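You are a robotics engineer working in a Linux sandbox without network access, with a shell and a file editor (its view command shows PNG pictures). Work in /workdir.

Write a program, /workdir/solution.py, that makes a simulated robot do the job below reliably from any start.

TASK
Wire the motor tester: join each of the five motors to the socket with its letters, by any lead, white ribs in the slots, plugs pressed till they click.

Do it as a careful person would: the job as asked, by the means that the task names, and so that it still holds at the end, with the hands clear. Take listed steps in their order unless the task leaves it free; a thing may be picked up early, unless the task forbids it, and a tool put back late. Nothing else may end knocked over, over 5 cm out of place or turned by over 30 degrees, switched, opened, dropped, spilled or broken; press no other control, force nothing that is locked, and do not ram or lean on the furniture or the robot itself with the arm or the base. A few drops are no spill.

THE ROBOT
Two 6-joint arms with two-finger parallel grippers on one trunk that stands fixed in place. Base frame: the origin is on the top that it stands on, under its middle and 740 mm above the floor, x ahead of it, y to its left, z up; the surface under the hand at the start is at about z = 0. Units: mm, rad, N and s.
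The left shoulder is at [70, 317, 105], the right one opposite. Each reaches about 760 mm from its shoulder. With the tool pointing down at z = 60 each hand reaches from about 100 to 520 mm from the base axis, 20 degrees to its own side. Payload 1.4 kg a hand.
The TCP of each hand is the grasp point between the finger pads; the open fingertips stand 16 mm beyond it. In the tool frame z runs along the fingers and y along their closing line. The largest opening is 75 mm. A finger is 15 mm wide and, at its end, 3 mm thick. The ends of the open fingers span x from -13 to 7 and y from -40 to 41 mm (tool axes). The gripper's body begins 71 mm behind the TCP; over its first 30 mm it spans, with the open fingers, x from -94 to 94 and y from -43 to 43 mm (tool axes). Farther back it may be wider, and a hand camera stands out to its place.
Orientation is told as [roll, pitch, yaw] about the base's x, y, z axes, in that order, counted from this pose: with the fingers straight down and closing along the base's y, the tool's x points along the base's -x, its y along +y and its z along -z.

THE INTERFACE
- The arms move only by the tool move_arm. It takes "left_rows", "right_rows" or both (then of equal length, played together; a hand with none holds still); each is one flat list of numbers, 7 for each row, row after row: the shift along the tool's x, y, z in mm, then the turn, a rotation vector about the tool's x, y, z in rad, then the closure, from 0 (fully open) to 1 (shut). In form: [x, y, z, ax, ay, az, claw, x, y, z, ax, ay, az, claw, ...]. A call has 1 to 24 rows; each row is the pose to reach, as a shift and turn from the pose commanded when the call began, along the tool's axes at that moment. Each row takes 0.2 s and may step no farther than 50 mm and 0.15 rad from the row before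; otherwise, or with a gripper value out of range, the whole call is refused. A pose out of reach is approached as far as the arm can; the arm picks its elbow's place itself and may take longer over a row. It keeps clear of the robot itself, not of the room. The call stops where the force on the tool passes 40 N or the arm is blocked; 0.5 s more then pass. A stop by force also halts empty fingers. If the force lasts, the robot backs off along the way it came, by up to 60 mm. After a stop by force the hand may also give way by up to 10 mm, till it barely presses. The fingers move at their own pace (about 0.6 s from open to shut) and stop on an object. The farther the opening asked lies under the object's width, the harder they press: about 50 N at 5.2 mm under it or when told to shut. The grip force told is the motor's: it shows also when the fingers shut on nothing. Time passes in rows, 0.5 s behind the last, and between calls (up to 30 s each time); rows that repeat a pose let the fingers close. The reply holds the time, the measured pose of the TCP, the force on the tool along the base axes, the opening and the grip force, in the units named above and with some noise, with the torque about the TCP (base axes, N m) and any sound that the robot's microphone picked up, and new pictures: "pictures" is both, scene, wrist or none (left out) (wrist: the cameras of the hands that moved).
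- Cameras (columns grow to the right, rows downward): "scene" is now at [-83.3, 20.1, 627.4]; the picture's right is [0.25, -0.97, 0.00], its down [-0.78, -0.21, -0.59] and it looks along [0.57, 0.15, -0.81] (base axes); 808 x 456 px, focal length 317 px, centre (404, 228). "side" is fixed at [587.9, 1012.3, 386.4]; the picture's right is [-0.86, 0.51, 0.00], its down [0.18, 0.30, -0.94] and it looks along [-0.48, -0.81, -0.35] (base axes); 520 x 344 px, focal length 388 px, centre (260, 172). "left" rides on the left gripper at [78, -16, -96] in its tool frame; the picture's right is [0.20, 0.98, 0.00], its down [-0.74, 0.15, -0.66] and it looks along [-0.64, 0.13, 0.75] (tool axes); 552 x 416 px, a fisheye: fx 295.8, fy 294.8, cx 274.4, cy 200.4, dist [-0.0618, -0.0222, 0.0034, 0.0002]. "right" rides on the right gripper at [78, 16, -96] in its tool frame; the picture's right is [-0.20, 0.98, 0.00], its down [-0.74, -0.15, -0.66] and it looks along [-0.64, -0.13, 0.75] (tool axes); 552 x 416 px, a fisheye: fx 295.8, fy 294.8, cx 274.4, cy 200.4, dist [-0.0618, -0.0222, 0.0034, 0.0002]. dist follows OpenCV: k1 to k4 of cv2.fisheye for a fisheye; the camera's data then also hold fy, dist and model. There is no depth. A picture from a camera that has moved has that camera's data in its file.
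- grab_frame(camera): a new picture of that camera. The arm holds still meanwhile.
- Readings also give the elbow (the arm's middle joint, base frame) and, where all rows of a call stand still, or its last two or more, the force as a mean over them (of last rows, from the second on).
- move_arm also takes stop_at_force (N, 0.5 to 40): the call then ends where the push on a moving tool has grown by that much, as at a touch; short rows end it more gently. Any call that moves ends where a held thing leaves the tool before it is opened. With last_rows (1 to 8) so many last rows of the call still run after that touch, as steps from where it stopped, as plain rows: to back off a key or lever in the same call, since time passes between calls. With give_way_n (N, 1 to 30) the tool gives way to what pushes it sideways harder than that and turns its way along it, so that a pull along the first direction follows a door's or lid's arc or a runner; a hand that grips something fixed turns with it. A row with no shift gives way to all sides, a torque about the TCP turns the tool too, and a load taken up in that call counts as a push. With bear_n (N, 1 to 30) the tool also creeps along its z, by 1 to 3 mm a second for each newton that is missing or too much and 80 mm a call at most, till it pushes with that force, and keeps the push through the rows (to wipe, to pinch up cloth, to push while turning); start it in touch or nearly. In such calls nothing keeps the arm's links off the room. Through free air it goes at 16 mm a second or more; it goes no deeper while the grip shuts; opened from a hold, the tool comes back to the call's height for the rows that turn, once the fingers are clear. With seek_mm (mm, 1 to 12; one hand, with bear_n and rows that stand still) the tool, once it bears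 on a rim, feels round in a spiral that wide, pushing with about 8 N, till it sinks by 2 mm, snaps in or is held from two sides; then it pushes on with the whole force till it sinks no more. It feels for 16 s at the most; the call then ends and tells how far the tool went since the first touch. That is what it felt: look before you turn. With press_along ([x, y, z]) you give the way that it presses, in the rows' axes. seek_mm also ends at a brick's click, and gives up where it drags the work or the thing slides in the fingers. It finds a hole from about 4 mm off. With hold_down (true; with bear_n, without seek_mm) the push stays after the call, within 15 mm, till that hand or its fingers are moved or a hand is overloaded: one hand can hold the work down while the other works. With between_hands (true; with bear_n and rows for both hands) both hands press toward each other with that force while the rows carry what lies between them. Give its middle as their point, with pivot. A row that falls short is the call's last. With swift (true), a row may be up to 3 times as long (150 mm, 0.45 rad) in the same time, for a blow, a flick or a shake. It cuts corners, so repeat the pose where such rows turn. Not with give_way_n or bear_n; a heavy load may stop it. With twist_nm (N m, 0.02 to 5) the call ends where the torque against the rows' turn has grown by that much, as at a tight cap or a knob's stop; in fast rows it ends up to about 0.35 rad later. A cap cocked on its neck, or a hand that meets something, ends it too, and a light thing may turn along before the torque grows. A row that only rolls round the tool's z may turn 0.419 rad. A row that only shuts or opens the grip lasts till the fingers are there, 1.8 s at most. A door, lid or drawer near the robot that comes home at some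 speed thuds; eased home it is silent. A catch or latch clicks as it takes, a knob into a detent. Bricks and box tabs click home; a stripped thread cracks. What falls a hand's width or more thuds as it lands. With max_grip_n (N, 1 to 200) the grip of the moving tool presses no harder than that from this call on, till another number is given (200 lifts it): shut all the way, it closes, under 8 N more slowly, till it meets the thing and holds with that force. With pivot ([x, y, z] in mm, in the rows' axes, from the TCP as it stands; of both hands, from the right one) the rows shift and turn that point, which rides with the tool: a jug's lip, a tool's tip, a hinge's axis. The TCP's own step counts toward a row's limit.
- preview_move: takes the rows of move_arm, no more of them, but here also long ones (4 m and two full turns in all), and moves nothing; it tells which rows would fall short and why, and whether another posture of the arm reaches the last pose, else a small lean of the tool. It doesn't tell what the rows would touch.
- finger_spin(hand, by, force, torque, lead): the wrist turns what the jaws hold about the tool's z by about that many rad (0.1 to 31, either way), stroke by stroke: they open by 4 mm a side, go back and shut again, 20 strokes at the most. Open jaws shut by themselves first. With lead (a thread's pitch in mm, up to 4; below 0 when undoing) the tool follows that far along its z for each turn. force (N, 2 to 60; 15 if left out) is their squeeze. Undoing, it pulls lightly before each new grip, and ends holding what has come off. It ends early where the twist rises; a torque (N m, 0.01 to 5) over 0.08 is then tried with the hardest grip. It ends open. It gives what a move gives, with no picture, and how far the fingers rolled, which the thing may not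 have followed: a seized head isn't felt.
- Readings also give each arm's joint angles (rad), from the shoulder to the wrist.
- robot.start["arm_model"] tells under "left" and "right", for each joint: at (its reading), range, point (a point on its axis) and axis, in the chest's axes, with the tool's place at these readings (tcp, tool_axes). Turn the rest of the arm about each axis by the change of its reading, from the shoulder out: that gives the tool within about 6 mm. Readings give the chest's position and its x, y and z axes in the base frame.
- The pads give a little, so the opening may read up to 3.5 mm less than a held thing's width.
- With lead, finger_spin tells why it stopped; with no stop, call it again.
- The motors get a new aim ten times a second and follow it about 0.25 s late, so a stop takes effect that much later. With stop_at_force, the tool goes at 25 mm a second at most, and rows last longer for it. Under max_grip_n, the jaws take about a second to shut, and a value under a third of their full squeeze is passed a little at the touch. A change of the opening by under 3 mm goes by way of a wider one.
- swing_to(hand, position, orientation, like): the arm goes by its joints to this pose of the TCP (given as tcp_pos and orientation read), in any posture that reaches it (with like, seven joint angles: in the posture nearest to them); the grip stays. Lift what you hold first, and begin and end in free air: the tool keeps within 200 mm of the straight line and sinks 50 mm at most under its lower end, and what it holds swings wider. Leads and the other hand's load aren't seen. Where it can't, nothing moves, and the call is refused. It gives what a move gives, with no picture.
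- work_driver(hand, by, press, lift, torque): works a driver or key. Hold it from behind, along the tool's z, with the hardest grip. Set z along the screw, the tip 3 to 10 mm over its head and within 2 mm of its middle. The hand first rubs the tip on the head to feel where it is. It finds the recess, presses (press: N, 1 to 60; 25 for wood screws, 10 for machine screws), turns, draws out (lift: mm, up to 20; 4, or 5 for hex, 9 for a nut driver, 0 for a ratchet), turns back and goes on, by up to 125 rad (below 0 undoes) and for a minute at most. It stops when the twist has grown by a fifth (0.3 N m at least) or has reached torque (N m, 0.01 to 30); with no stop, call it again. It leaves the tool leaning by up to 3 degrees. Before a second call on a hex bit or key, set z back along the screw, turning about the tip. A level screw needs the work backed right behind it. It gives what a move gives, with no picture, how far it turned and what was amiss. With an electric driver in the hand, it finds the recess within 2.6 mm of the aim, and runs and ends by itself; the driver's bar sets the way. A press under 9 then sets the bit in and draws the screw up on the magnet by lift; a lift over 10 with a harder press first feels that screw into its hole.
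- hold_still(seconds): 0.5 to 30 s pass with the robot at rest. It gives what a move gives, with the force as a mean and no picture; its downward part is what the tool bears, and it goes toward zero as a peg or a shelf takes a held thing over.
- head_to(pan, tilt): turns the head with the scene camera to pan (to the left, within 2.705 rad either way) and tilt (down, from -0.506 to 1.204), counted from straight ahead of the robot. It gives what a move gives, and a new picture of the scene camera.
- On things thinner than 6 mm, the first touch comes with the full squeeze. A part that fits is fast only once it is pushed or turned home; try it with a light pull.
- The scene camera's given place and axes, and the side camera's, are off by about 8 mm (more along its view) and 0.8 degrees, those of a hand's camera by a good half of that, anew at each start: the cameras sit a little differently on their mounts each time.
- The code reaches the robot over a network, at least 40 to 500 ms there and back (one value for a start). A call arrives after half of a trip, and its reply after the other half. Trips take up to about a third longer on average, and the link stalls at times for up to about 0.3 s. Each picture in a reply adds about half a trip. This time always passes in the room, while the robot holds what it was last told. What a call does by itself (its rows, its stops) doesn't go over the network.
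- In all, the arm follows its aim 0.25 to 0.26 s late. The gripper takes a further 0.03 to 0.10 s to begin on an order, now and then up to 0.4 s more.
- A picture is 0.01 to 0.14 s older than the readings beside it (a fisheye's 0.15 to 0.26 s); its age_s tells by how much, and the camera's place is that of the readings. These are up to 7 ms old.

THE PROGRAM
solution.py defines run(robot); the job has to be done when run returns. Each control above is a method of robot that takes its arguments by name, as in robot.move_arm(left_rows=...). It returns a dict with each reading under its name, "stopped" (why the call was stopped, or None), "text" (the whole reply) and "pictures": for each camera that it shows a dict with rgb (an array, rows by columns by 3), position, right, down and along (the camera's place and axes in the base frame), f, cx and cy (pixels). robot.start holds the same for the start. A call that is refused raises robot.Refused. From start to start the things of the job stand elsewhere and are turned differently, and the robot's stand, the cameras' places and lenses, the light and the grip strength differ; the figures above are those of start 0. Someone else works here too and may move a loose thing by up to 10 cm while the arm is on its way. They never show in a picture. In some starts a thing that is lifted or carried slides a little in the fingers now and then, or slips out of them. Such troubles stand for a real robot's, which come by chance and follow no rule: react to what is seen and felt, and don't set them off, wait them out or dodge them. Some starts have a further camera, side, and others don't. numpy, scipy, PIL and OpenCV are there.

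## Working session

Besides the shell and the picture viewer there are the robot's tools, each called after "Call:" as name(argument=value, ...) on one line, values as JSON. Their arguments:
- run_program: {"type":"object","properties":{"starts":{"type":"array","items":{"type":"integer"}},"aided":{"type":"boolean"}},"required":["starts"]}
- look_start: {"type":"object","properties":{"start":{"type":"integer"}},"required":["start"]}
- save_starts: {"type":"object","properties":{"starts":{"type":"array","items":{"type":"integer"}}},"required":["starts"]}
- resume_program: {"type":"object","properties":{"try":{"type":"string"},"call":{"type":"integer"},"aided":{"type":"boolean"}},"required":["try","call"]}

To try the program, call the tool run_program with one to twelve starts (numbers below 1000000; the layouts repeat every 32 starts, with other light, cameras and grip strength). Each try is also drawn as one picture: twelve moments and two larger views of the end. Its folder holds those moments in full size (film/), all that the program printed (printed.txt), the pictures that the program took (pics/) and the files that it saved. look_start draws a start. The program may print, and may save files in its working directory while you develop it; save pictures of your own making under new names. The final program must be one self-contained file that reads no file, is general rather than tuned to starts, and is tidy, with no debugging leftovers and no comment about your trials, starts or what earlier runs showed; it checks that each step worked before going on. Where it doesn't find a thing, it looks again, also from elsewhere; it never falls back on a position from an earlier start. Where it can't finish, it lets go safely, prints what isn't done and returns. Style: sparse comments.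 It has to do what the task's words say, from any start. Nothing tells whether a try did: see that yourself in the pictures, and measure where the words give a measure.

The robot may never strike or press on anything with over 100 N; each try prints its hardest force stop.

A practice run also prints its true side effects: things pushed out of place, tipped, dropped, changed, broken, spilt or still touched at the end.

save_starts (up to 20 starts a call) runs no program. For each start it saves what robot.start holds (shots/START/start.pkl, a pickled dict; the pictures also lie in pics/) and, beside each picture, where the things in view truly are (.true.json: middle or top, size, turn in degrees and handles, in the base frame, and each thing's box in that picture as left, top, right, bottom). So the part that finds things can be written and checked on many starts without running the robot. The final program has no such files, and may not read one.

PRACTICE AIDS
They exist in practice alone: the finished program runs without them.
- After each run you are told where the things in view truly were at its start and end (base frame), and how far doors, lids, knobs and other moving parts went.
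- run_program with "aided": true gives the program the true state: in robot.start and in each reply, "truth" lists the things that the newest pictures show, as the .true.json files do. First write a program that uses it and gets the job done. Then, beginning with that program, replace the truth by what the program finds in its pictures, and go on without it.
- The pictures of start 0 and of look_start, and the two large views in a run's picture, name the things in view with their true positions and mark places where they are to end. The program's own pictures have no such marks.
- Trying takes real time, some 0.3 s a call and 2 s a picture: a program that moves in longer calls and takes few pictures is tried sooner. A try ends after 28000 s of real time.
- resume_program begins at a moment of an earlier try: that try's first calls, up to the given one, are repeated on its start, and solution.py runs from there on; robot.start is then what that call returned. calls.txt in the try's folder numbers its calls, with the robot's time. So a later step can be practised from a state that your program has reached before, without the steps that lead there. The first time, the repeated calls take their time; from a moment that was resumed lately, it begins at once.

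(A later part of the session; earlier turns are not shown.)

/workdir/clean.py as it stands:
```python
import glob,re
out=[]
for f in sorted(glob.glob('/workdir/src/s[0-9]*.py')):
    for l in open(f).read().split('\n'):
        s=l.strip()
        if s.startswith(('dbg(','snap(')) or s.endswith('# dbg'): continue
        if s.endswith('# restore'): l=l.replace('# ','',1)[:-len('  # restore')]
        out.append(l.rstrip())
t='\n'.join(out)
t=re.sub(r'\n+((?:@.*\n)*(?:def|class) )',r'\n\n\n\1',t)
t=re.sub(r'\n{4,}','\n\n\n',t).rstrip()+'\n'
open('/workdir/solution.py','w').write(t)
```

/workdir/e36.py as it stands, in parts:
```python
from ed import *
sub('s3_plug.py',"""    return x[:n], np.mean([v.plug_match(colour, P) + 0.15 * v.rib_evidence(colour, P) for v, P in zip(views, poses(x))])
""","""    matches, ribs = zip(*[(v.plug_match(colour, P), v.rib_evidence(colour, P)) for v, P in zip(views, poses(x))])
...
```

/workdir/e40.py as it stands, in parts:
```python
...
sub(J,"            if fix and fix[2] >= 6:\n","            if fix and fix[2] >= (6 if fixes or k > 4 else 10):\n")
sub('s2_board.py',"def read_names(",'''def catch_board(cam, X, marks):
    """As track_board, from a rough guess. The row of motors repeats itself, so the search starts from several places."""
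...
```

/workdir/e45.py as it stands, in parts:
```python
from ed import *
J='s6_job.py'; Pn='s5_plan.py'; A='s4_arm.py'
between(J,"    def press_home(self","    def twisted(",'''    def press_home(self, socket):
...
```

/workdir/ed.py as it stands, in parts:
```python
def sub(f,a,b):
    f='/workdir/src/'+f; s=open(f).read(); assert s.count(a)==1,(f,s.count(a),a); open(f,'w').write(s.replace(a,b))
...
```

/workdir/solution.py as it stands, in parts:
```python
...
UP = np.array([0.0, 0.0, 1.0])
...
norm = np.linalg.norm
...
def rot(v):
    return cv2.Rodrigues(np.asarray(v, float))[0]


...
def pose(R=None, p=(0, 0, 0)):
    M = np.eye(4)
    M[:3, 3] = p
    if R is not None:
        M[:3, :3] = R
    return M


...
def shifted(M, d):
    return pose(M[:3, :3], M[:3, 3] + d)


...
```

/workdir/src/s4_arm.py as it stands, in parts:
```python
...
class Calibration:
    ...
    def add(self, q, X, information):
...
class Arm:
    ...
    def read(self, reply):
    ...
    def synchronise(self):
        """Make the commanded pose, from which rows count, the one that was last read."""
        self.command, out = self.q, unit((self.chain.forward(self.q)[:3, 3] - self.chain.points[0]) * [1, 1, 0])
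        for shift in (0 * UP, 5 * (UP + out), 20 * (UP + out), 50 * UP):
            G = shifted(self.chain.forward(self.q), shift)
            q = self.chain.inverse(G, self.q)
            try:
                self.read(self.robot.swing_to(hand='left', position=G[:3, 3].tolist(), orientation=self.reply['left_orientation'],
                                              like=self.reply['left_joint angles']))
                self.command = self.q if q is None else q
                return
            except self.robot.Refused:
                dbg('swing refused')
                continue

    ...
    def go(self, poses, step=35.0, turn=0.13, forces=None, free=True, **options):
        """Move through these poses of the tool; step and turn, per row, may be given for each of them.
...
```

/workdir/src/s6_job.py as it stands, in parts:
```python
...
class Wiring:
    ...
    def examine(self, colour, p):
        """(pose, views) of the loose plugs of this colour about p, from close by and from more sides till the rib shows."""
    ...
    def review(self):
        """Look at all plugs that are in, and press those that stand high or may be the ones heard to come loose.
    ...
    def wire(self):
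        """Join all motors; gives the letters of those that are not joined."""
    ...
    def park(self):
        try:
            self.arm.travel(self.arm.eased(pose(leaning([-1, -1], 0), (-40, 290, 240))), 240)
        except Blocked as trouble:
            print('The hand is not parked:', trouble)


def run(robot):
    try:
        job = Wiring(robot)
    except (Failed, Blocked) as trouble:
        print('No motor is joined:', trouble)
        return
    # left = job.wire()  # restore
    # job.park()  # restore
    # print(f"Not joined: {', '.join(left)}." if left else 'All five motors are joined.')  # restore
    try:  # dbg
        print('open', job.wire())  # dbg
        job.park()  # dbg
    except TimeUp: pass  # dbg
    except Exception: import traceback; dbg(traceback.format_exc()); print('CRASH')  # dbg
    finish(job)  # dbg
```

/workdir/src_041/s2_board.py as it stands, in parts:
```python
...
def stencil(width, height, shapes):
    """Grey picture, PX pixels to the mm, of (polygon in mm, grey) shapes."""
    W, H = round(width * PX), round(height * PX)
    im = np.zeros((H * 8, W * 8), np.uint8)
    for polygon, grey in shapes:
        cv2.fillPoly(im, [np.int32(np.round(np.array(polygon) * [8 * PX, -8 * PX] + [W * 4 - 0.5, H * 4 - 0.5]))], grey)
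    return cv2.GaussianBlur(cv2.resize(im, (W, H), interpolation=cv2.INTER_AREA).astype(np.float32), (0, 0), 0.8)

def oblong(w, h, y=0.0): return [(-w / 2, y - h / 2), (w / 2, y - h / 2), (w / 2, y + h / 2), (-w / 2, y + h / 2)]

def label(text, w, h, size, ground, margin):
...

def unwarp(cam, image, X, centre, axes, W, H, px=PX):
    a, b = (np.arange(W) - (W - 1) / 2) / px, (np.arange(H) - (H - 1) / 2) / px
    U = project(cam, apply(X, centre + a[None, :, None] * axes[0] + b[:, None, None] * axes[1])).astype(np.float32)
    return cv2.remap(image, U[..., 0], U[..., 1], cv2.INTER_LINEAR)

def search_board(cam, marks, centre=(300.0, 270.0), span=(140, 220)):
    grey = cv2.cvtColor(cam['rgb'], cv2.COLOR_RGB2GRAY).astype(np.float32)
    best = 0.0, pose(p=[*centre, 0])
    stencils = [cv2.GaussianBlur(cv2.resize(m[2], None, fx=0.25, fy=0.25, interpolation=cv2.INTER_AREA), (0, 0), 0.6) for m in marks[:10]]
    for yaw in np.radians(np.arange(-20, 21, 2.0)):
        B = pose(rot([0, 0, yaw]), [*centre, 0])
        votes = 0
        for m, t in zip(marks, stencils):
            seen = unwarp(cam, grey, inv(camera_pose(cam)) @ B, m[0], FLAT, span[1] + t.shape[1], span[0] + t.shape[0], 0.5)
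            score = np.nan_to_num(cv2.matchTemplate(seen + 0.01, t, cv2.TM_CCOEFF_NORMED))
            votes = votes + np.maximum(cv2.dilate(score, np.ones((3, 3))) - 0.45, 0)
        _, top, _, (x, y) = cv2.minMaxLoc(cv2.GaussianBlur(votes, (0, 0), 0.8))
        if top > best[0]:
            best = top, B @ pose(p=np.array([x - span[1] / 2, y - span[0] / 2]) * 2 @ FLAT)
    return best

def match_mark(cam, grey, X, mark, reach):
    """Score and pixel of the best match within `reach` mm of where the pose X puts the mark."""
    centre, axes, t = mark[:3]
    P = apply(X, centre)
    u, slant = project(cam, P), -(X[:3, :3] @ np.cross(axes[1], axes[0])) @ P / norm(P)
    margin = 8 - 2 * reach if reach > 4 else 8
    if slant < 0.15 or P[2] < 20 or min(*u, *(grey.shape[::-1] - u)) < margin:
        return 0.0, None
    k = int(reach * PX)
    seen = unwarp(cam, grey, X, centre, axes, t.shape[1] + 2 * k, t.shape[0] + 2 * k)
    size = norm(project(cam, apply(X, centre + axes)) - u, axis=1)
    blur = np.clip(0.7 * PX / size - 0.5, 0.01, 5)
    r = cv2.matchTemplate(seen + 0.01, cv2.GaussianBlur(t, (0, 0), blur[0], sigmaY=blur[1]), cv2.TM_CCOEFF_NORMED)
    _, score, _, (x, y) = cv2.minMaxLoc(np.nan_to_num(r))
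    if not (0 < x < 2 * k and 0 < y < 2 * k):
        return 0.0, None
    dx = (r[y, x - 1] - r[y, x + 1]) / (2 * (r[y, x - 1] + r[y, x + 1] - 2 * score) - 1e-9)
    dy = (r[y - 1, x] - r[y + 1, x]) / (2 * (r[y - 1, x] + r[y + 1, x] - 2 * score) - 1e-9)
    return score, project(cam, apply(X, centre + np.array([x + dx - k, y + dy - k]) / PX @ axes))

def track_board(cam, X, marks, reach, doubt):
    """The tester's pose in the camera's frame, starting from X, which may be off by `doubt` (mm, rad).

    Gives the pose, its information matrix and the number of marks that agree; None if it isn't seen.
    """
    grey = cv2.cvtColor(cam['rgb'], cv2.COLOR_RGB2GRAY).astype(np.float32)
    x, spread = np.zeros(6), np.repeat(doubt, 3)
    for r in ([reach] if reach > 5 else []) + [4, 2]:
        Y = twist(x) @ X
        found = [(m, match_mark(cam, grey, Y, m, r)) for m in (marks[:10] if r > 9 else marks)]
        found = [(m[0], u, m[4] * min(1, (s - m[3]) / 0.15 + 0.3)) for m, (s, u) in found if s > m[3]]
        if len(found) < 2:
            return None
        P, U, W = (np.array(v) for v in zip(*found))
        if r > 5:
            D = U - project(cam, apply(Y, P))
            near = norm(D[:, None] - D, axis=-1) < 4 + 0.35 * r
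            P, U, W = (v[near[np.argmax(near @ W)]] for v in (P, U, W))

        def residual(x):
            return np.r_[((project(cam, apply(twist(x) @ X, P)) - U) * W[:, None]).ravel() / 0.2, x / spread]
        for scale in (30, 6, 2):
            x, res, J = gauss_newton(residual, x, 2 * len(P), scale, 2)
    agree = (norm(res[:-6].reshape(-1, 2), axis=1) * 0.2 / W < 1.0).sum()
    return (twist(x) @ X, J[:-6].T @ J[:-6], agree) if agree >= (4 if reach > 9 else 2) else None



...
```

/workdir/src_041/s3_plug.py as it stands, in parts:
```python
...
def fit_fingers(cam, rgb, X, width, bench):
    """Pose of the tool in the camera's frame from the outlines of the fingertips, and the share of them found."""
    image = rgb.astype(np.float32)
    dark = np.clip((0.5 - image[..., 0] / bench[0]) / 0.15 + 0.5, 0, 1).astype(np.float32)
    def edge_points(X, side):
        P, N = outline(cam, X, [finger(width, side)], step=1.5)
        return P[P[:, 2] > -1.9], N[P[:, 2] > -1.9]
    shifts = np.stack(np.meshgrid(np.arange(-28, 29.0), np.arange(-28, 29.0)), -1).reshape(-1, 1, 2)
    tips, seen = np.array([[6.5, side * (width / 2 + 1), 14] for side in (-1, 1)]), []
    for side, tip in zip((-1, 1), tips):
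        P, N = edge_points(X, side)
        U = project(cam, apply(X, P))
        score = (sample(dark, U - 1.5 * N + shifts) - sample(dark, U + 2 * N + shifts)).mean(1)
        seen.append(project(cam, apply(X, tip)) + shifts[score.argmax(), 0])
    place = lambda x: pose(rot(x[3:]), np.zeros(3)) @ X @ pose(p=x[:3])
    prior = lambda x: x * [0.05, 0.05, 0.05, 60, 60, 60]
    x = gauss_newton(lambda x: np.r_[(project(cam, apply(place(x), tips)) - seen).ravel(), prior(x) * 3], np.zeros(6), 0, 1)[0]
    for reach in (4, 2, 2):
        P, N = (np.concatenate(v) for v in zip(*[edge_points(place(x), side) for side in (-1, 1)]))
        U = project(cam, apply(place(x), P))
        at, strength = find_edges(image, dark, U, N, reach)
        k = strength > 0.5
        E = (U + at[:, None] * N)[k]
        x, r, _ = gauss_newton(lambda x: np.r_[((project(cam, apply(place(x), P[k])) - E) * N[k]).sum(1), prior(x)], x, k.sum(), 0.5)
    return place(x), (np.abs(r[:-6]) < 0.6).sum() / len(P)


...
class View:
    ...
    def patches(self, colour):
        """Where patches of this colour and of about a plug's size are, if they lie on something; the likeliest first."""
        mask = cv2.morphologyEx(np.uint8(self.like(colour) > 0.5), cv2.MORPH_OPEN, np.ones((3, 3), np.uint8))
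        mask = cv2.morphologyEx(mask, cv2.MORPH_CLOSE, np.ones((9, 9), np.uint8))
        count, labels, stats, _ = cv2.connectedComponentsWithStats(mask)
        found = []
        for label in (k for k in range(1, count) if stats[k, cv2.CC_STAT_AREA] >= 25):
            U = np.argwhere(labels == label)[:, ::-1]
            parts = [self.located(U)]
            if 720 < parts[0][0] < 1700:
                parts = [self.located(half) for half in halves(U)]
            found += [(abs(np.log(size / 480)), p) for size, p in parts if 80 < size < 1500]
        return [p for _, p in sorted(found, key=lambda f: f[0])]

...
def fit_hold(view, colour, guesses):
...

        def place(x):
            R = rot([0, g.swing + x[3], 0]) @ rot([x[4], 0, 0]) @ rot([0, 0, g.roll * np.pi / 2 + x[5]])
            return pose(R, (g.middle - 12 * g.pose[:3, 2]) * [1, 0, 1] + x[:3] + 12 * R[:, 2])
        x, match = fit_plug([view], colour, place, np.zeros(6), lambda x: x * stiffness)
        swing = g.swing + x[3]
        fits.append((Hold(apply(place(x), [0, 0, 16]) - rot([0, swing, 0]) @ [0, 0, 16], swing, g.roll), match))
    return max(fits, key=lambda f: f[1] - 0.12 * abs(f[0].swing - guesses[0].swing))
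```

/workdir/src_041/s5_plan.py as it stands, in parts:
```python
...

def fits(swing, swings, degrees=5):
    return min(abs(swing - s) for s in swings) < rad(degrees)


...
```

```bash
cd /workdir && sed -n 1420,1920p solution.py
```

```text
        P, colour = seated_pose(socket), self.seated[socket]
        fits = [fit_plug([view], colour, lambda x: shifted(P, x + start * UP), np.zeros(3), lambda x: x * [2, 2, 0.05]) + (start,)
                for start in (0, 5)]
        x, match, start = max(fits, key=lambda f: f[1])
        return x[2] + start, match

    # ---- handling
    def follow_plug(self, colour, P, afloat):
        """The pose, in the last picture, of the plug that was at P."""
        view = self.view()
        spots = [o for o in view.patches(colour) if norm(o - P[:3, 3]) < 30]

        def best(starts):
            return max((refit_plug([view], colour, S, (0.05, 0.05, 0.05, 10, 10, 14), 2.0, afloat=afloat) for S in starts),
                       key=lambda f: f[1] - 0.005 * norm((f[0] - P)[:3, 3]))
        Q, match = best([P] + [slid(view, pose(P[:3, :3], o), P[2, 3]) for o in spots])
        if match < 0.8 and spots:
            turned = [pose(P[:3, :3] @ rot(sign * 0.35 * e), spots[0]) for e in np.eye(3) for sign in (1, -1)]
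            Q, match = max((Q, match + 0.03), best(slid(view, S, P[2, 3] - 2) for S in turned), key=lambda f: f[1])
        if match < (0.3 if norm((Q - P)[:3, 3]) < 3 else 0.45):
            raise Failed('the plug is not where it was')
        return Q

    def pick(self, colour, P, views, grasp):
        """Take the plug lightly, looking again on the way down, for the hand may push its lead. Whether its rib was seen."""
        arm, gap = self.arm, height_over_support(P)
        afloat = gap if gap > 4 and len(views) > 1 else 0.0
        heights, planned, dearest = [36, 12], P, grasp.cost + 2
        for look in range(6):
            _, G, hold, skew = grasp
            same = self.plan.grasp_pose(P, hold.swing, hold.roll, skew)
            if same and norm(untwist(inv(planned) @ P) * np.repeat([1, 30], 3)) < 5:
                G, hold, _ = same
            else:
                planned, grasp = P, self.plan.grasp(P, hold.roll, SWINGS[SWINGS * hold.swing >= 0], arm.tool)
                if grasp is None or grasp.cost > dearest or grasp.tool[:3, 0] @ arm.tool[:3, 0] < 0.7:
                    raise Failed('the plug has moved to where it cannot be taken this way')
                _, G, hold, skew = grasp
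            if not heights:
                break
            above = shifted(G, heights.pop(0) * way_out(G))
            if look == 0:
                arm.travel(above, max(above[2, 3] + 35, arm.tool[2, 3]), width=40, look=True)
            else:
                arm.go([above], step=10, width=32, look=True)
            Q = self.follow_plug(colour, P, afloat)
            if not heights and look < 3 and norm(apply(Q, [0, 0, -14]) - apply(P, [0, 0, -14])) > 4:
                heights = [8]
            P = Q
        self.sightings[colour].insert(0, P[:3, 3])
        low = shifted(G, -1.0 * UP)
        arm.go([shifted(low, 5 * UP), low], step=[5, 3], width=32 if skew else 28, free=False)
        arm.settle(low, 1.8, free=False)
        if norm((arm.tool - G)[:3, 3]) > 6:
            raise Failed('something is in the way of the hand')
        arm.grip(0, max_grip_n=LIGHT_GRIP)
        for force in (LIGHT_GRIP, 12, 30):
            if arm.width > 17.5:
                arm.go([shifted(arm.tool, 1.5 * UP)], free=False)
                arm.grip(0, max_grip_n=force)
        if not 10 < arm.width < 17.5:
            raise Failed(f'the fingers closed to {arm.width} mm')
        G = arm.tool
        middle = apply(inv(pose(rot(-skew * UP) @ G[:3, :3], G[:3, 3])), P[:3, 3])
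        arm.go([arm.eased(shifted(G, 35 * UP))], step=12, look=True)
        self.sightings[colour] = [o for o in self.sightings[colour] if norm(o - P[:3, 3]) > 24]
        roll, even = hold.roll, -1.8 < arm.width + 0.5 - hold.width < 1.8 + 10 * abs(skew)
        ribs = {(roll + k) % 4: sum(v.rib_evidence(colour, rolled(P, k * np.pi / 2)) for v in views) for k in ([0] if even else [-1, 1])}
        roll = max(ribs, key=lambda r: ribs[r] + 0.5 * (G @ Hold(middle, hold.swing, r).pose)[:3, 0] @ P[:3, 0])
        self.see_hold(colour, Hold(middle, hold.swing, roll).nearby())
        return ribs[roll] > 0.2

    def fetch(self, colour, P):
        """Take a plug in whatever way it can be had, and lay it in the open."""
        arm, grasp = self.arm, self.plan.rough_grasp(P)
        if grasp is None:
            raise Awkward('the plug is out of reach')
        G = grasp.tool
        self.plan.tried.append(G)
        above = shifted(G, 30 * way_out(G))
        arm.travel(above, max(above[2, 3] + 35, arm.tool[2, 3]), width=32, look=True)
        G = shifted(G, (self.follow_plug(colour, P, 0.0) - P)[:3, 3] * [1, 1, 0])
        arm.go([G], step=5, free=False)
        arm.settle(G, 2.5, free=False)
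        arm.grip(0, max_grip_n=FIRM_GRIP)
        if arm.width < 1.5:
            raise Failed('the fingers closed on nothing')
        self.hold, self.carried = grasp.hold, colour
        self.sightings[colour], self.plan.tried = [], []
        self.lay_down()

    def stand_up(self, colour, swings, side):
        """Turn the lightly held plug in the fingers; whether it then has one of these swings."""
        goal = middle_swing(swings)
        for attempt in range(3):
            before = self.hold.swing
            if fits(before, swings, 3):
                break
            guesses = self.vault(goal) if before < goal else self.pivot(goal, side, attempt)
            if guesses is None:
                break
            self.see_hold(colour, guesses)
            if goal < before < self.hold.swing + rad(3):
                break
        return fits(self.hold.swing, swings, 7)

    def pivot(self, goal, side, attempt):
        """Turn a plug that points forward against the end motor on this side; gives the holds to expect."""
        arm, inward, push = self.arm, WALLS[side][1], 5 + 2 * attempt
        plan = self.plan.pivot(self.hold, goal - rad(8) * (self.hold.roll % 2), side)
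        if plan is None:
            return None
        arc, leans, expected = plan
        near = norm((arm.tool - arc[0])[:2, 3]) < 100 and arm.tool[:3, 0] @ inward > 0.7
        arm.travel(shifted(arc[0], 3 * UP - 10 * inward), 0 if near and attempt else CLEAR_HEIGHT)
        arm.go(arc, step=[5, 6, 8, 8], forces=np.outer([0.6, 1, 1, 1], push * inward), rest=1, max_grip_n=LIGHT_GRIP)
        if (arc[-1] - arm.tool)[:3, 3] @ inward > 3:
            push *= 1.5
            arm.go(arc[-1:], step=8, forces=[push * inward], rest=1)
        arm.go(leans, step=12, turn=0.1, forces=[0.8 * push * inward] * len(leans), rest=1)
        low = shifted(leans[-1], (LEDGE - apply(leans[-1], expected.tip)[2]) * UP)
        arm.go([low], step=5, forces=[0.4 * push * inward - 0.8 * push * UP], rest=1)
        for _ in range(4):
            if (arm.tool - low)[2, 3] < 2.5:
                break
            arm.sink(min((arm.tool - low)[2, 3], 6), rest=1)
        away = shifted(leans[-1], -8 * inward)
        back = arm.eased(shifted(away, [-20, 0, 10] - (80 if self.seated else 0) * inward))
        arm.go([away, back], step=[10, 30], look=True)  # backward, so that the camera slips out from under any lead
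        return expected.nearby((0, -4, 3), (0, 0.2)) + expected.nearby((0,), (-0.15, 0.45)) + expected.tilted((0.3, 0.55))

    def vault(self, goal):
        """Lever a plug that points backward upright against an empty socket; gives the holds to expect."""
        arm, arc = self.arm, self.plan.vault(self.hold, goal, self.anchor(self.carried))
        if arc is None:
            return None
        above = shifted(arc[0], [-5, 0, 14])
        arm.travel(above, CLEAR_HEIGHT if norm((arm.tool - above)[:2, 3]) > 50 else 0, look=True)
        self.view(held=True)
        arc = [self.correction @ G for G in arc]
        arm.go([shifted(arc[0], [-5, 0, 0])], step=5)
        arm.go(arc, step=5, forces=np.outer([2, 5, 4.5, 3.5, 2.5], [1, 0, 0]) - UP, rest=1, max_grip_n=LIGHT_GRIP)
        for push in (4, 6):
            if (arc[-1] - arm.tool)[0, 3] < 2:
                break
            arm.go(arc[-1:], step=5, forces=[[push, 0, -1]], rest=1)
        arm.go([shifted(arm.tool, [-3, 0, 3]), arm.eased(shifted(arc[-1], 40 * UP))], step=[8, 15], look=True)
        expected = self.hold.swung(goal)
        expected = Hold(expected.middle + [2, 0, -5.5], goal, expected.roll)
        return expected.nearby((0, -4, 3), (0, -0.2)) + expected.tilted((0.15, -0.3)) + self.hold.nearby((0,), (0, 0.4))

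    def lay_down(self):
        """Put the held plug down. A wholly loose lead is first let hang, so that it comes to lie another way."""
        arm, colour = self.arm, self.carried
        avoid = [p for c, places in self.sightings.items() if c != colour for p in places[:2]] + self.laid[-3:]
        G = self.plan.resting_place(self.hold, self.anchor(colour), avoid)
        if G is None:
            raise Failed('no place to lay the plug')
        above = shifted(G, 12 * UP)
        if self.sockets_of(colour):
            arm.travel(above, CLEAR_HEIGHT)
        else:
            aside = 70 * heading(rad(20 + 140 * len(self.laid) % 210)) * [1, np.sign(G[1, 3]), 0]
            arm.travel(arm.eased(pose(leaning(G[:3, 0] * [1, 1, 0], 0), G[:3, 3] + aside + 130 * UP)), 300)
            arm.go([above], step=25)
        arm.go([G], step=6, free=False, rest=1)
        self.laid.append(apply(G, self.hold.middle))
        self.sightings[colour].insert(0, self.laid[-1])
        self.let_go()

    def let_go(self):
        arm, self.hold = self.arm, None
        arm.grip(max(arm.width + 2, 28), max_grip_n=FIRM_GRIP)
        G = arm.tool
        arm.go([shifted(G, 25 * way_out(G)), arm.eased(shifted(G, 70 * way_out(G)))], step=[12, 25], look=True)
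        return self.view()

    def trail(self, colour, hover):
        """Lift the held plug till its lead hangs free, and on the way to `hover` set the other plug down beside the tester."""
        arm, side = self.arm, [1, np.sign(hover[1, 3]), 1]
        x, y, turn = np.multiply(THROWS[self.throws[colour] % len(THROWS)], side)
        turned = [pose(rot(rad(turn) * share * UP) @ hover[:3, :3], (x, y, 145)) for share in (1, 0.8, 0.6, 0.4, 0)]
        down = next((G for G in turned if arm.reaches(arm.eased(G), 0.02)), turned[-1])
        while self.plan.clearance(apply(down, hand(16))) < 30 and down[0, 3] < -40:
            down = shifted(down, [10, 0, 0])
        self.throws[colour] += 1
        self.sightings[colour] = [LANDING * side]
        arm.go([arm.eased(shifted(M, (z - M[2, 3]) * UP)) for M, z in ((arm.tool, 200), (down, 310))], step=45, turn=0.14, rest=3)
        late = [pose(down[:3, :3], (down[:3, 3] + hover[:3, 3]) / 2)] if turn else []
        arm.go([arm.eased(M) for M in [down, *late, shifted(hover, 20 * UP)]] + [hover], step=[25] + [20] * len(late) + [20, 10], look=True)

    def press(self, poses, forces):
        """Push the held plug through these poses; whether it clicked."""
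        arm, clicks = self.arm, self.arm.clicks
        try:
            arm.go(poses, step=4, forces=np.outer(forces, -UP), rest=1)
            if arm.clicks == clicks:
                arm.go(poses[-1:], step=4, forces=[-21 * UP], rest=1)
        except Blocked:
            if arm.clicks == clicks:
                raise
        return arm.clicks > clicks

    def measure(self, colour, touching=False):
        """Find the tester and the held plug in the last picture. The plug's distance from the camera is kept as it was."""
        eye, hold = self.arm.calibration.mount[:3, 3], self.hold
        self.view(True, touching)
        seen = self.see_hold(colour, hold.nearby((0,), (0, -0.2, 0.2)) + hold.nearby((-4, 4)) + hold.tilted((0.25,)))
        self.hold = seen.at_range(eye, norm(hold.nose - eye))

    def nose_at(self, p, swings):
        """The tool pose that has the plug upright with its nose at p, as the last picture placed the tester."""
        hold = self.hold
        swing = np.clip(hold.swing + rad(4) * (hold.roll % 2), min(swings), max(swings))
        R = SOCKET_AXES @ Hold(hold.middle, swing, hold.roll).pose[:3, :3].T
        return self.correction @ pose(R, p - R @ hold.nose)

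    def feel_rim(self, colour, rim, swings):
        """Rest the nose on the socket's wall. That tells its distance from the camera, which pictures tell poorly."""
        arm = self.arm
        wall = rim + ([5.8, 0, 0] if self.hold.roll % 2 else [0, 8, 0])
        low = self.nose_at(wall - 6 * UP, swings)
        arm.go([shifted(low, 14 * UP), low], step=[10, 4], free=False, look=True)
        if (arm.tool - low)[2, 3] < 2:
            arm.sink(4, look=True)
        self.measure(colour, touching=True)
        eye = arm.calibration.mount[:3, 3]
        start, nose = apply(self.seen_tool, [eye, self.hold.nose])
        excess = (rim[2] - 0.6 - nose[2]) / unit(nose - start)[2]
        self.hold = self.hold.at_range(eye, norm(self.hold.nose - eye) + np.clip(excess, -8, 8))

    def centre(self, colour, rim, swings, sweep):
        """Bring the nose just over the socket; gives its height. A sweep across the rim pushes off a lead that lies there."""
        arm, lag = self.arm, None
        if sweep is not None:
            start, end = (self.nose_at(rim + d + 1.2 * UP, swings) for d in (-22 * unit(sweep), sweep))
            arm.go([shifted(arm.tool, 10 * UP), shifted(start, 10 * UP), start], step=[10, 12, 5])
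            arm.settle(start, 1.0)
            arm.go([end], step=6, free=False)
        for _ in range(4):
            if sweep is None:
                lag = arm.creep(self.nose_at(rim + 3 * UP, swings), lag)
            else:
                arm.go([self.nose_at(rim + 2 * UP, swings)], step=5, look=True)
            self.measure(colour)
            miss = apply(self.seen_tool, self.hold.nose) - rim
            if norm(miss[:2]) < 1.2 and miss[2] > (0.5 if sweep is None else -3):
                break
        return miss[2]

    def approach(self, colour, hover):
        if self.sockets_of(colour):
            self.arm.travel(hover, CLEAR_HEIGHT, look=True)
        else:
            self.trail(colour, hover)

    def press_in(self, colour, socket, swings, sweeps=SWEEPS):
        """Centre the held plug over the socket, let it in gently, and press; whether it clicked.

        Where it doesn't go in, a lead may lie on the rim: that is swept off, or the plug comes down anew from high up.
        """
        arm = self.arm
        rim = SOCKETS[socket] + [0, (0, 1.6, 0, -1.6)[self.hold.roll], 0]  # from its narrow side the rounded nose looks short
        arm.grip(0, max_grip_n=FIRM_GRIP)
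        self.correction = np.eye(4)
        for attempt, sweep in enumerate([None, None] + sweeps):
            if attempt != 1 and sweep is None:
                self.approach(colour, self.nose_at(rim + 16 * UP, swings))
            self.measure(colour)
            if not fits(self.hold.swing, swings, 5 if attempt else 12):
                break
            self.feel_rim(colour, rim, swings)
            arm.sink(self.centre(colour, rim, swings, sweep) + 7, rest=1)
            depth = rim[2] - apply(inv(self.correction) @ arm.tool, self.hold.nose)[2]
            if depth > 2.0 and self.press([self.nose_at(rim - d * UP, swings) for d in (7, 10)], [8, 15]):
                self.seated[socket] = colour
                self.release(socket)
                return True
            arm.go([arm.tool] + [self.nose_at(rim + height * UP, swings) for height in (4, 16)], step=8, look=True)
        return False

    def release(self, socket):
        self.hold = None
        self.arm.go([self.arm.tool], forces=[-3 * UP], step=8)
        self.arm.pops += self.rise(self.let_go(), socket)[1] < 0.25

    def take_hold(self, socket, swing):
        """Grip the plug that stands in this socket; the fingers come in from behind, under the arch of its lead."""
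        arm, hold = self.arm, Hold.by_tail(swing, 0)
        G = seated_pose(socket) @ inv(hold.pose)
        arm.travel(arm.eased(shifted(G, [12, 0, 26])), CLEAR_HEIGHT, width=34, look=True)
        if self.rise(self.view(), socket)[1] < 0.25:
            del self.seated[socket]
            raise Failed('the plug is no longer in its socket')
        G = self.correction @ G
        arm.go([shifted(G, 18 * UP), G], step=8, width=28)
        arm.settle(G, 1.5)
        hold = Hold(apply(inv(arm.tool) @ self.correction, seated_pose(socket)[:3, 3]), swing, 0)
        arm.grip(0, max_grip_n=FIRM_GRIP)
        if not 13.5 < arm.width < 17.5:
            raise Failed(f'the fingers closed to {arm.width} mm')
        return hold

    def pull(self, socket, swings=()):
        """Draw the plug out of this socket, held with one of these swings if that can be."""
        arm, colour, here = self.arm, self.seated[socket], self.plan.swings(socket, 0)
        if not here:
            raise Failed('the socket is out of reach')
        hold = self.take_hold(socket, middle_swing([s for s in here if swings and fits(s, swings)] or here))
        G, pops = arm.tool, arm.pops
        del self.seated[socket]
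        self.hold, self.carried = hold, colour
        try:
            arm.go([shifted(G, 3 * UP), shifted(G, 14 * UP), shifted(G, 35 * UP)], step=[6, 6, 12], forces=[12 * UP, 6 * UP, 0 * UP], look=True)
        finally:
            if arm.pops == pops and arm.width < 10:
                self.seated[socket], self.hold = colour, None
            arm.pops = max(pops, arm.pops - 1)
        eye = arm.calibration.mount[:3, 3]
        self.hold = self.see_hold(colour, hold.nearby()).at_range(eye, norm(hold.nose - eye))

    def move(self, socket, target):
        colour, swings = self.seated[socket], self.plan.swings(target, 0)
        if not swings:
            raise Failed('the socket is out of reach')
        self.pull(socket, swings)
        if not self.press_in(colour, target, swings):
            self.press_in(colour, socket, self.plan.swings(socket, 0), [])
            raise Failed('the plug does not click')

    def press_home(self, socket):
        """Press a seated plug down again; whether it had come loose."""
        arm, clicks = self.arm, self.arm.clicks
        for _ in range(2):
            self.take_hold(socket, middle_swing(self.plan.swings(socket, 0) or [0]))
            G = arm.tool
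            arm.go([shifted(G, -3 * UP)], step=3, forces=[-16 * UP], rest=2)
            went_down = arm.tool[2, 3] < G[2, 3] + 1
            self.release(socket)
            if went_down:
                break
        return arm.clicks > clicks

    def twisted(self, colour, P, side):
        """Whether, with this plug in the end socket on that side, the lead's other plug would hang over the tester."""
        others = [o - P[:3, 3] for o in self.sightings[colour] if 25 < norm(o - P[:3, 3]) < 150]
        return bool(others) and min(others, key=norm) @ P[:3, 1] * side < 0

    def plug_in(self, colour, socket):
        """Seat a loose plug of this colour in the socket."""
        anchor = self.anchor(colour)
        found, side = self.find(colour, anchor), np.sign(SOCKETS[socket][1]) * (anchor is None)
        if all(self.twisted(colour, P, side) for P, _ in found):
            P = found[0][0]
            found += self.examine(colour, min((o for o in self.sightings[colour] if norm(o - P[:3, 3]) > 25), key=lambda o: norm(o - P[:3, 3])))
        relaying = 2.4 if anchor is not None and self.throws[colour] > 1 and not self.setbacks else 5
        options = [(self.plan.choose(P, socket, anchor, relaying), P, views) for P, views in found]
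        options = [(grasp.cost + 1.5 * self.twisted(colour, P, side), grasp, P, views) for grasp, P, views in options if grasp]
        cost, grasp, P, views = min(options, key=lambda o: o[0], default=(np.inf, None, *found[0]))
        if anchor is None and (cost > 6.5 or sum(norm((F - P)[:3, 3]) < 30 for F in self.plan.tried) > 1):
            self.fetch(colour, P)
            raise Awkward('the plug had to be laid elsewhere')
        if anchor is not None and cost > 2.8 + 0.4 * self.throws[colour]:
            raise Awkward('the plug lies badly')
        try:
            rib_seen = self.pick(colour, P, views, grasp)
        except (Failed, Blocked):
            self.plan.tried.append(grasp.tool)
            raise
        wall = np.sign((SOCKETS[socket] if anchor is None else anchor)[1]) or 1
        doubtful = self.hold.roll % 2 and not rib_seen  # an unseen rib may be under the other finger
        for flip, sweeps in [(0, []), (2, []), (2, SWEEPS[:3]), (2, SWEEPS[:3])] if doubtful else [(0, SWEEPS[:1]), (0, SWEEPS[2:])]:
            self.hold = Hold(self.hold.middle, self.hold.swing, (self.hold.roll + flip) % 4)
            swings = self.plan.swings(socket, self.hold.roll)
            if not (swings and self.stand_up(colour, swings, wall)):
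                raise Failed('the plug is held the wrong way')
            if self.press_in(colour, socket, swings, sweeps):
                return
        raise Failed('the plug does not click')

    def recover(self):
        """Put down what is in the hand, and get clear."""
        try:
            if self.hold and self.arm.width > 1.5:
                return self.lay_down()
        except (Failed, Blocked):
            pass
        try:
            self.let_go()
        except Blocked:
            pass

    def review(self):
        """Look at all plugs that are in, and press those that stand high or may be the ones heard to come loose.

        Tells whether all was in order.
        """
        arm, seen = self.arm, {socket: [] for socket in self.seated}
        loose, arm.pops = arm.pops, 0
        for y in (140, 70, 0, -70, -140):
            self.visit((-20, y, 185), 180, width=70)
            view = self.view()
            for socket in seen:
                if abs(SOCKETS[socket][1] - y) < 115:
                    seen[socket].append(self.rise(view, socket))
        rises = {s: np.median([r for r, match in f if match > max(m for _, m in f) - 0.2]) for s, f in seen.items()}
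        missing = [s for s, f in seen.items() if max(match for _, match in f) < 0.25]
        for socket in missing:
            del self.seated[socket]
        loose, in_order = loose - len(missing), not missing
        for socket in sorted(self.seated, key=rises.get, reverse=True):
            if loose > 0 or rises[socket] > 2.4 + self.pressed.count(socket):
                self.pressed.append(socket)
                loose, in_order = loose - self.press_home(socket), False
        return in_order

    def join(self, colour, motor, box, side):
        """Take the next step toward joining the motor to the box.

        The first plug waits in the motor at the end of the row, for only there does the second come to lie in the open.
        """
        held = self.sockets_of(colour)
        if any(self.seated.get(s, colour) != colour for s in (motor, box)):
            raise Failed('another lead is in the way')
        other_side = self.throws[colour] % 5 > 2 and self.seated.get(END_SOCKETS[-side], colour) == colour
        end = END_SOCKETS[-side if other_side else side]
        if len(held) == 2:
            self.move(*(s for s in held if s not in (motor, box)), *(s for s in (motor, box) if s not in held))
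        elif held and self.setbacks < 2:
            self.plug_in(colour, motor if box in held else box)
            if held == [motor]:
                self.press_home(motor)
        elif self.seated.get(end, colour) != colour:
            self.pull(end)
            self.lay_down()
            return
        elif held:
            self.setbacks = 0
            self.move(held[0], end)
        else:
            self.plug_in(colour, end)
        self.setbacks = 0

    def assign(self):
        """[colour, motor, box, side] for each motor: the inner ones first, with the leads that lie where room is needed."""
        for place in sorted(SEARCH, key=lambda s: s[0][0]):
            if all(self.sightings.values()):
                break
            self.visit(*place)
            self.view()
        places = {colour: np.array(seen[:2] or [np.zeros(3)]) for colour, seen in self.sightings.items()}
        pairs = [[s for s in SOCKETS if self.names[s] == name] for name in NAMES]
        jobs = []
        for motor, box in sorted(pairs, key=lambda p: (p[0] in END_SOCKETS.values(), abs(SOCKETS[p[1]][1]), SOCKETS[p[1]][1])):
            side = int(np.sign(SOCKETS[motor if motor in END_SOCKETS.values() else box][1])) or 1
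            colour = min(places, key=lambda c: norm(places[c] - LANDING * [1, side, 1], axis=1).min())
            del places[colour]
            jobs.append([colour, motor, box, side])
        return jobs

    def wire(self):
        """Join all motors; gives the letters of those that are not joined."""
        jobs, reviewed, failures = self.assign(), False, 0
        while True:
            left = [job for job in jobs if set(self.sockets_of(job[0])) != set(job[1:3])]
            if not left and reviewed and not self.arm.pops or failures > PATIENCE:
                return [self.names[job[1]] for job in left]
            try:
                reviewed = False
                if not left or self.arm.pops:
                    reviewed = self.review()
                else:
                    self.join(*left[0])
            except (Failed, Blocked) as trouble:
                print('Trying anew:', trouble)
                failures += 1
                self.setbacks += 1 + isinstance(trouble, Awkward)
                if not isinstance(trouble, Awkward):
                    self.recover()
                loose = [job for job in left if not self.sockets_of(job[0]) and job[3] == left[0][3]]
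                if self.setbacks > 4 and len(loose) > 1 and loose[0] is left[0]:
                    colours, self.setbacks = [job[0] for job in loose], 0
                    for job, colour in zip(loose, colours[1:] + colours[:1]):
                        job[0] = colour

    def park(self):
        try:
            self.arm.travel(self.arm.eased(pose(leaning([-1, -1], 0), (-40, 290, 240))), 240)
        except Blocked as trouble:
            print('The hand is not parked:', trouble)


def run(robot):
    try:
        job = Wiring(robot)
    except (Failed, Blocked) as trouble:
        print('No motor is joined:', trouble)
        return
    left = job.wire()
    job.park()
    print(f"Not joined: {', '.join(left)}." if left else 'All five motors are joined.')
```

```bash
cd /workdir && python3 - <<'E'
from ed import *
import re
sub('s2_board.py',"def oblong(w, h, y=0.0): return [","def oblong(w, h, y=0.0):\n    return [")
s=open('src/s2_board.py').read()
a=s.index('def unwarp'); b=s.index('def search_board')
s=s[:a]+re.sub(r'\baxes\b','plane',s[a:b])+s[b:]
a=s.index('def match_mark'); b=s.index('def track_board')
s=s[:a]+re.sub(r'\baxes\b','plane',s[a:b])+s[b:]
open('src/s2_board.py','w').write(s)
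sub('s3_plug.py',"""        for label in (k for k in range(1, count) if stats[k, cv2.CC_STAT_AREA] >= 25):
            U = np.argwhere(labels == label)[:, ::-1]""","""        for patch in (k for k in range(1, count) if stats[k, cv2.CC_STAT_AREA] >= 25):
            U = np.argwhere(labels == patch)[:, ::-1]""")
sub('s3_plug.py',"""astype(np.float32)
    def edge_points""","""astype(np.float32)

    def edge_points""")
sub('s3_plug.py',"""    place = lambda x: pose(rot(x[3:]), np.zeros(3)) @ X @ pose(p=x[:3])
    prior = lambda x: x * [0.05, 0.05, 0.05, 60, 60, 60]
""","""
    def place(x):
        return pose(rot(x[3:]), np.zeros(3)) @ X @ pose(p=x[:3])

    def prior(x):
        return x * [0.05, 0.05, 0.05, 60, 60, 60]
""")
sub('s4_arm.py',"""            except self.robot.Refused:
                continue""","""            except self.robot.Refused:
                pass""")
sub('s5_plan.py',"def fits(swing, swings","def suits(swing, swings")
s=open('src/s6_job.py').read()
s=re.sub(r'\bfits\(','suits(',s)
open('src/s6_job.py','w').write(s)
sub('s6_job.py',"""            arm.go([shifted(G, 3 * UP), shifted(G, 14 * UP), shifted(G, 35 * UP)], step=[6, 6, 12], forces=[12 * UP, 6 * UP, 0 * UP], look=True)""",
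"""            arm.go([shifted(G, height * UP) for height in (3, 14, 35)], step=[6, 6, 12], forces=np.outer([12, 6, 0], UP), look=True)""")
sub('s6_job.py',"""            found += self.examine(colour, min((o for o in self.sightings[colour] if norm(o - P[:3, 3]) > 25), key=lambda o: norm(o - P[:3, 3])))""",
"""            others = [o for o in self.sightings[colour] if norm(o - P[:3, 3]) > 25]
            found += self.examine(colour, min(others, key=lambda o: norm(o - P[:3, 3])))""")
sub('s6_job.py',"""                    reviewed = self.review()
""","""                    reviewed = self.review()
                    failures += not reviewed
""")
sub('s6_job.py',"""        job = Wiring(robot)
    except""","""        job = Wiring(robot)
        # left = job.wire()  # restore
    except""")
sub('s6_job.py',"""    # left = job.wire()  # restore
    # job.park()""","""    # job.park()""")
E
grep -n "fits(" src/s*.py | head; python3 clean.py; python3 -c "import solution"; wc solution.py; awk 'length>140{print FILENAME": "FNR": "length}' solution.py; tail -14 solution.py
python3 - <<'E'
import ast,builtins
t=ast.parse(open('/workdir/solution.py').read())
top=set()
for n in t.body:
    if isinstance(n,(ast.FunctionDef,ast.ClassDef)): top.add(n.name)
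    elif isinstance(n,ast.Assign):
        for x in n.targets:
            top|={y.id for y in ast.walk(x) if isinstance(y,ast.Name)}
    elif isinstance(n,(ast.Import,ast.ImportFrom)): top|={a.asname or a.name for a in n.names}
used={n.id for n in ast.walk(t) if isinstance(n,ast.Name) and isinstance(n.ctx,ast.Load)}
stored={n.id for n in ast.walk(t) if isinstance(n,ast.Name) and isinstance(n.ctx,ast.Store)}|{n.arg for n in ast.walk(t) if isinstance(n,ast.arg)}|{n.name for n in ast.walk(t) if isinstance(n,(ast.FunctionDef,ast.ExceptHandler))}
print('unused top',top-used); print('undefined',used-top-stored-set(dir(builtins)))
meth={n.name for c in t.body if isinstance(c,ast.ClassDef) for n in c.body if isinstance(n,ast.FunctionDef)}
attrs={n.attr for n in ast.walk(t) if isinstance(n,ast.Attribute) and isinstance(n.ctx,ast.Load)}
print('unused meth',meth-attrs)
st={n.attr for n in ast.walk(t) if isinstance(n,ast.Attribute) and isinstance(n.ctx,ast.Store)}
print('unused attr',st-attrs)
E
```

```text
src/s5_plan.py:246:def fits(swing, swings, degrees=5):
src/s6_job.py:302:            if fits(before, swings, 3):
src/s6_job.py:310:        return fits(self.hold.swing, swings, 7)
src/s6_job.py:490:            if not fits(self.hold.swing, swings, 5 if attempt else 12):
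src/s6_job.py:532:        hold = self.take_hold(socket, middle_swing([s for s in here if swings and fits(s, swings)] or here))
 1926 13418 99119 solution.py
solution.py: 1739: 144
solution.py: 1780: 144
            self.arm.travel(self.arm.eased(pose(leaning([-1, -1], 0), (-40, 290, 240))), 240)
        except Blocked as trouble:
            print('The hand is not parked:', trouble)


def run(robot):
    try:
        job = Wiring(robot)
    except (Failed, Blocked) as trouble:
        print('No motor is joined:', trouble)
        return
    left = job.wire()
    job.park()
    print(f"Not joined: {', '.join(left)}." if left else 'All five motors are joined.')
unused top {'run'}
undefined set()
unused meth {'__init__'}
unused attr set()Traceback (most recent call last):
  File "<stdin>", line 26, in <module>
  File "/workdir/ed.py", line 2, in sub
    f='/workdir/src/'+f; s=open(f).read(); assert s.count(a)==1,(f,s.count(a),a); open(f,'w').write(s.replace(a,b))
                                                  ^^^^^^^^^^^^^
AssertionError: ('/workdir/src/s4_arm.py', 0, '            except self.robot.Refused:\n                continue')
```

```bash
cd /workdir && grep -n -A3 "except self.robot.Refused:" src/s4_arm.py; python3 - <<'E'
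from ed import *
import re
s=open('src/s4_arm.py').read()
s,n=re.subn(r"(            except self.robot.Refused:\n(?:.*dbg.*\n)*)                continue",r"\1                pass",s)
print(n)
open('src/s4_arm.py','w').write(s)
sub('s5_plan.py',"def fits(swing, swings","def suits(swing, swings")
s=open('src/s6_job.py').read()
s=re.sub(r'\bfits\(','suits(',s)
open('src/s6_job.py','w').write(s)
sub('s6_job.py',"""            arm.go([shifted(G, 3 * UP), shifted(G, 14 * UP), shifted(G, 35 * UP)], step=[6, 6, 12], forces=[12 * UP, 6 * UP, 0 * UP], look=True)""",
"""            arm.go([shifted(G, height * UP) for height in (3, 14, 35)], step=[6, 6, 12], forces=np.outer([12, 6, 0], UP), look=True)""")
sub('s6_job.py',"""            found += self.examine(colour, min((o for o in self.sightings[colour] if norm(o - P[:3, 3]) > 25), key=lambda o: norm(o - P[:3, 3])))""",
"""            others = [o for o in self.sightings[colour] if norm(o - P[:3, 3]) > 25]
            found += self.examine(colour, min(others, key=lambda o: norm(o - P[:3, 3])))""")
sub('s6_job.py',"""                    reviewed = self.review()
""","""                    reviewed = self.review()
                    failures += not reviewed
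""")
sub('s6_job.py',"""        job = Wiring(robot)
    except""","""        job = Wiring(robot)
        # left = job.wire()  # restore
    except""")
sub('s6_job.py',"""    # left = job.wire()  # restore
    # job.park()""","""    # job.park()""")
E
grep -n "fits(" src/*.py | head; python3 clean.py; python3 -c "import solution"; wc solution.py; awk 'length>140{print FILENAME": "FNR": "length}' solution.py; tail -14 solution.py; grep -n -B3 -A3 "except self.robot.Refused:" solution.py
```

```text
160:            except self.robot.Refused:
161-                dbg('swing refused')
162-                continue
163-
1
 1928 13418 99185 solution.py
            self.arm.travel(self.arm.eased(pose(leaning([-1, -1], 0), (-40, 290, 240))), 240)
        except Blocked as trouble:
            print('The hand is not parked:', trouble)


def run(robot):
    try:
        job = Wiring(robot)
        left = job.wire()
    except (Failed, Blocked) as trouble:
        print('No motor is joined:', trouble)
        return
    job.park()
    print(f"Not joined: {', '.join(left)}." if left else 'All five motors are joined.')
835-                                              like=self.reply['left_joint angles']))
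836-                self.command = self.q if q is None else q
837-                return
838:            except self.robot.Refused:
839-                pass
840-
841-    @property
```

```bash
cd /workdir && cp -r src src_042 && cp solution.py solution_042.py && grep -n "suits" solution.py
```

```text
1228:def suits(swing, swings, degrees=5):
1522:            if suits(before, swings, 3):
1530:        return suits(self.hold.swing, swings, 7)
1695:            if not suits(self.hold.swing, swings, 5 if attempt else 12):
1734:        hold = self.take_hold(socket, middle_swing([s for s in here if swings and suits(s, swings)] or here))
```

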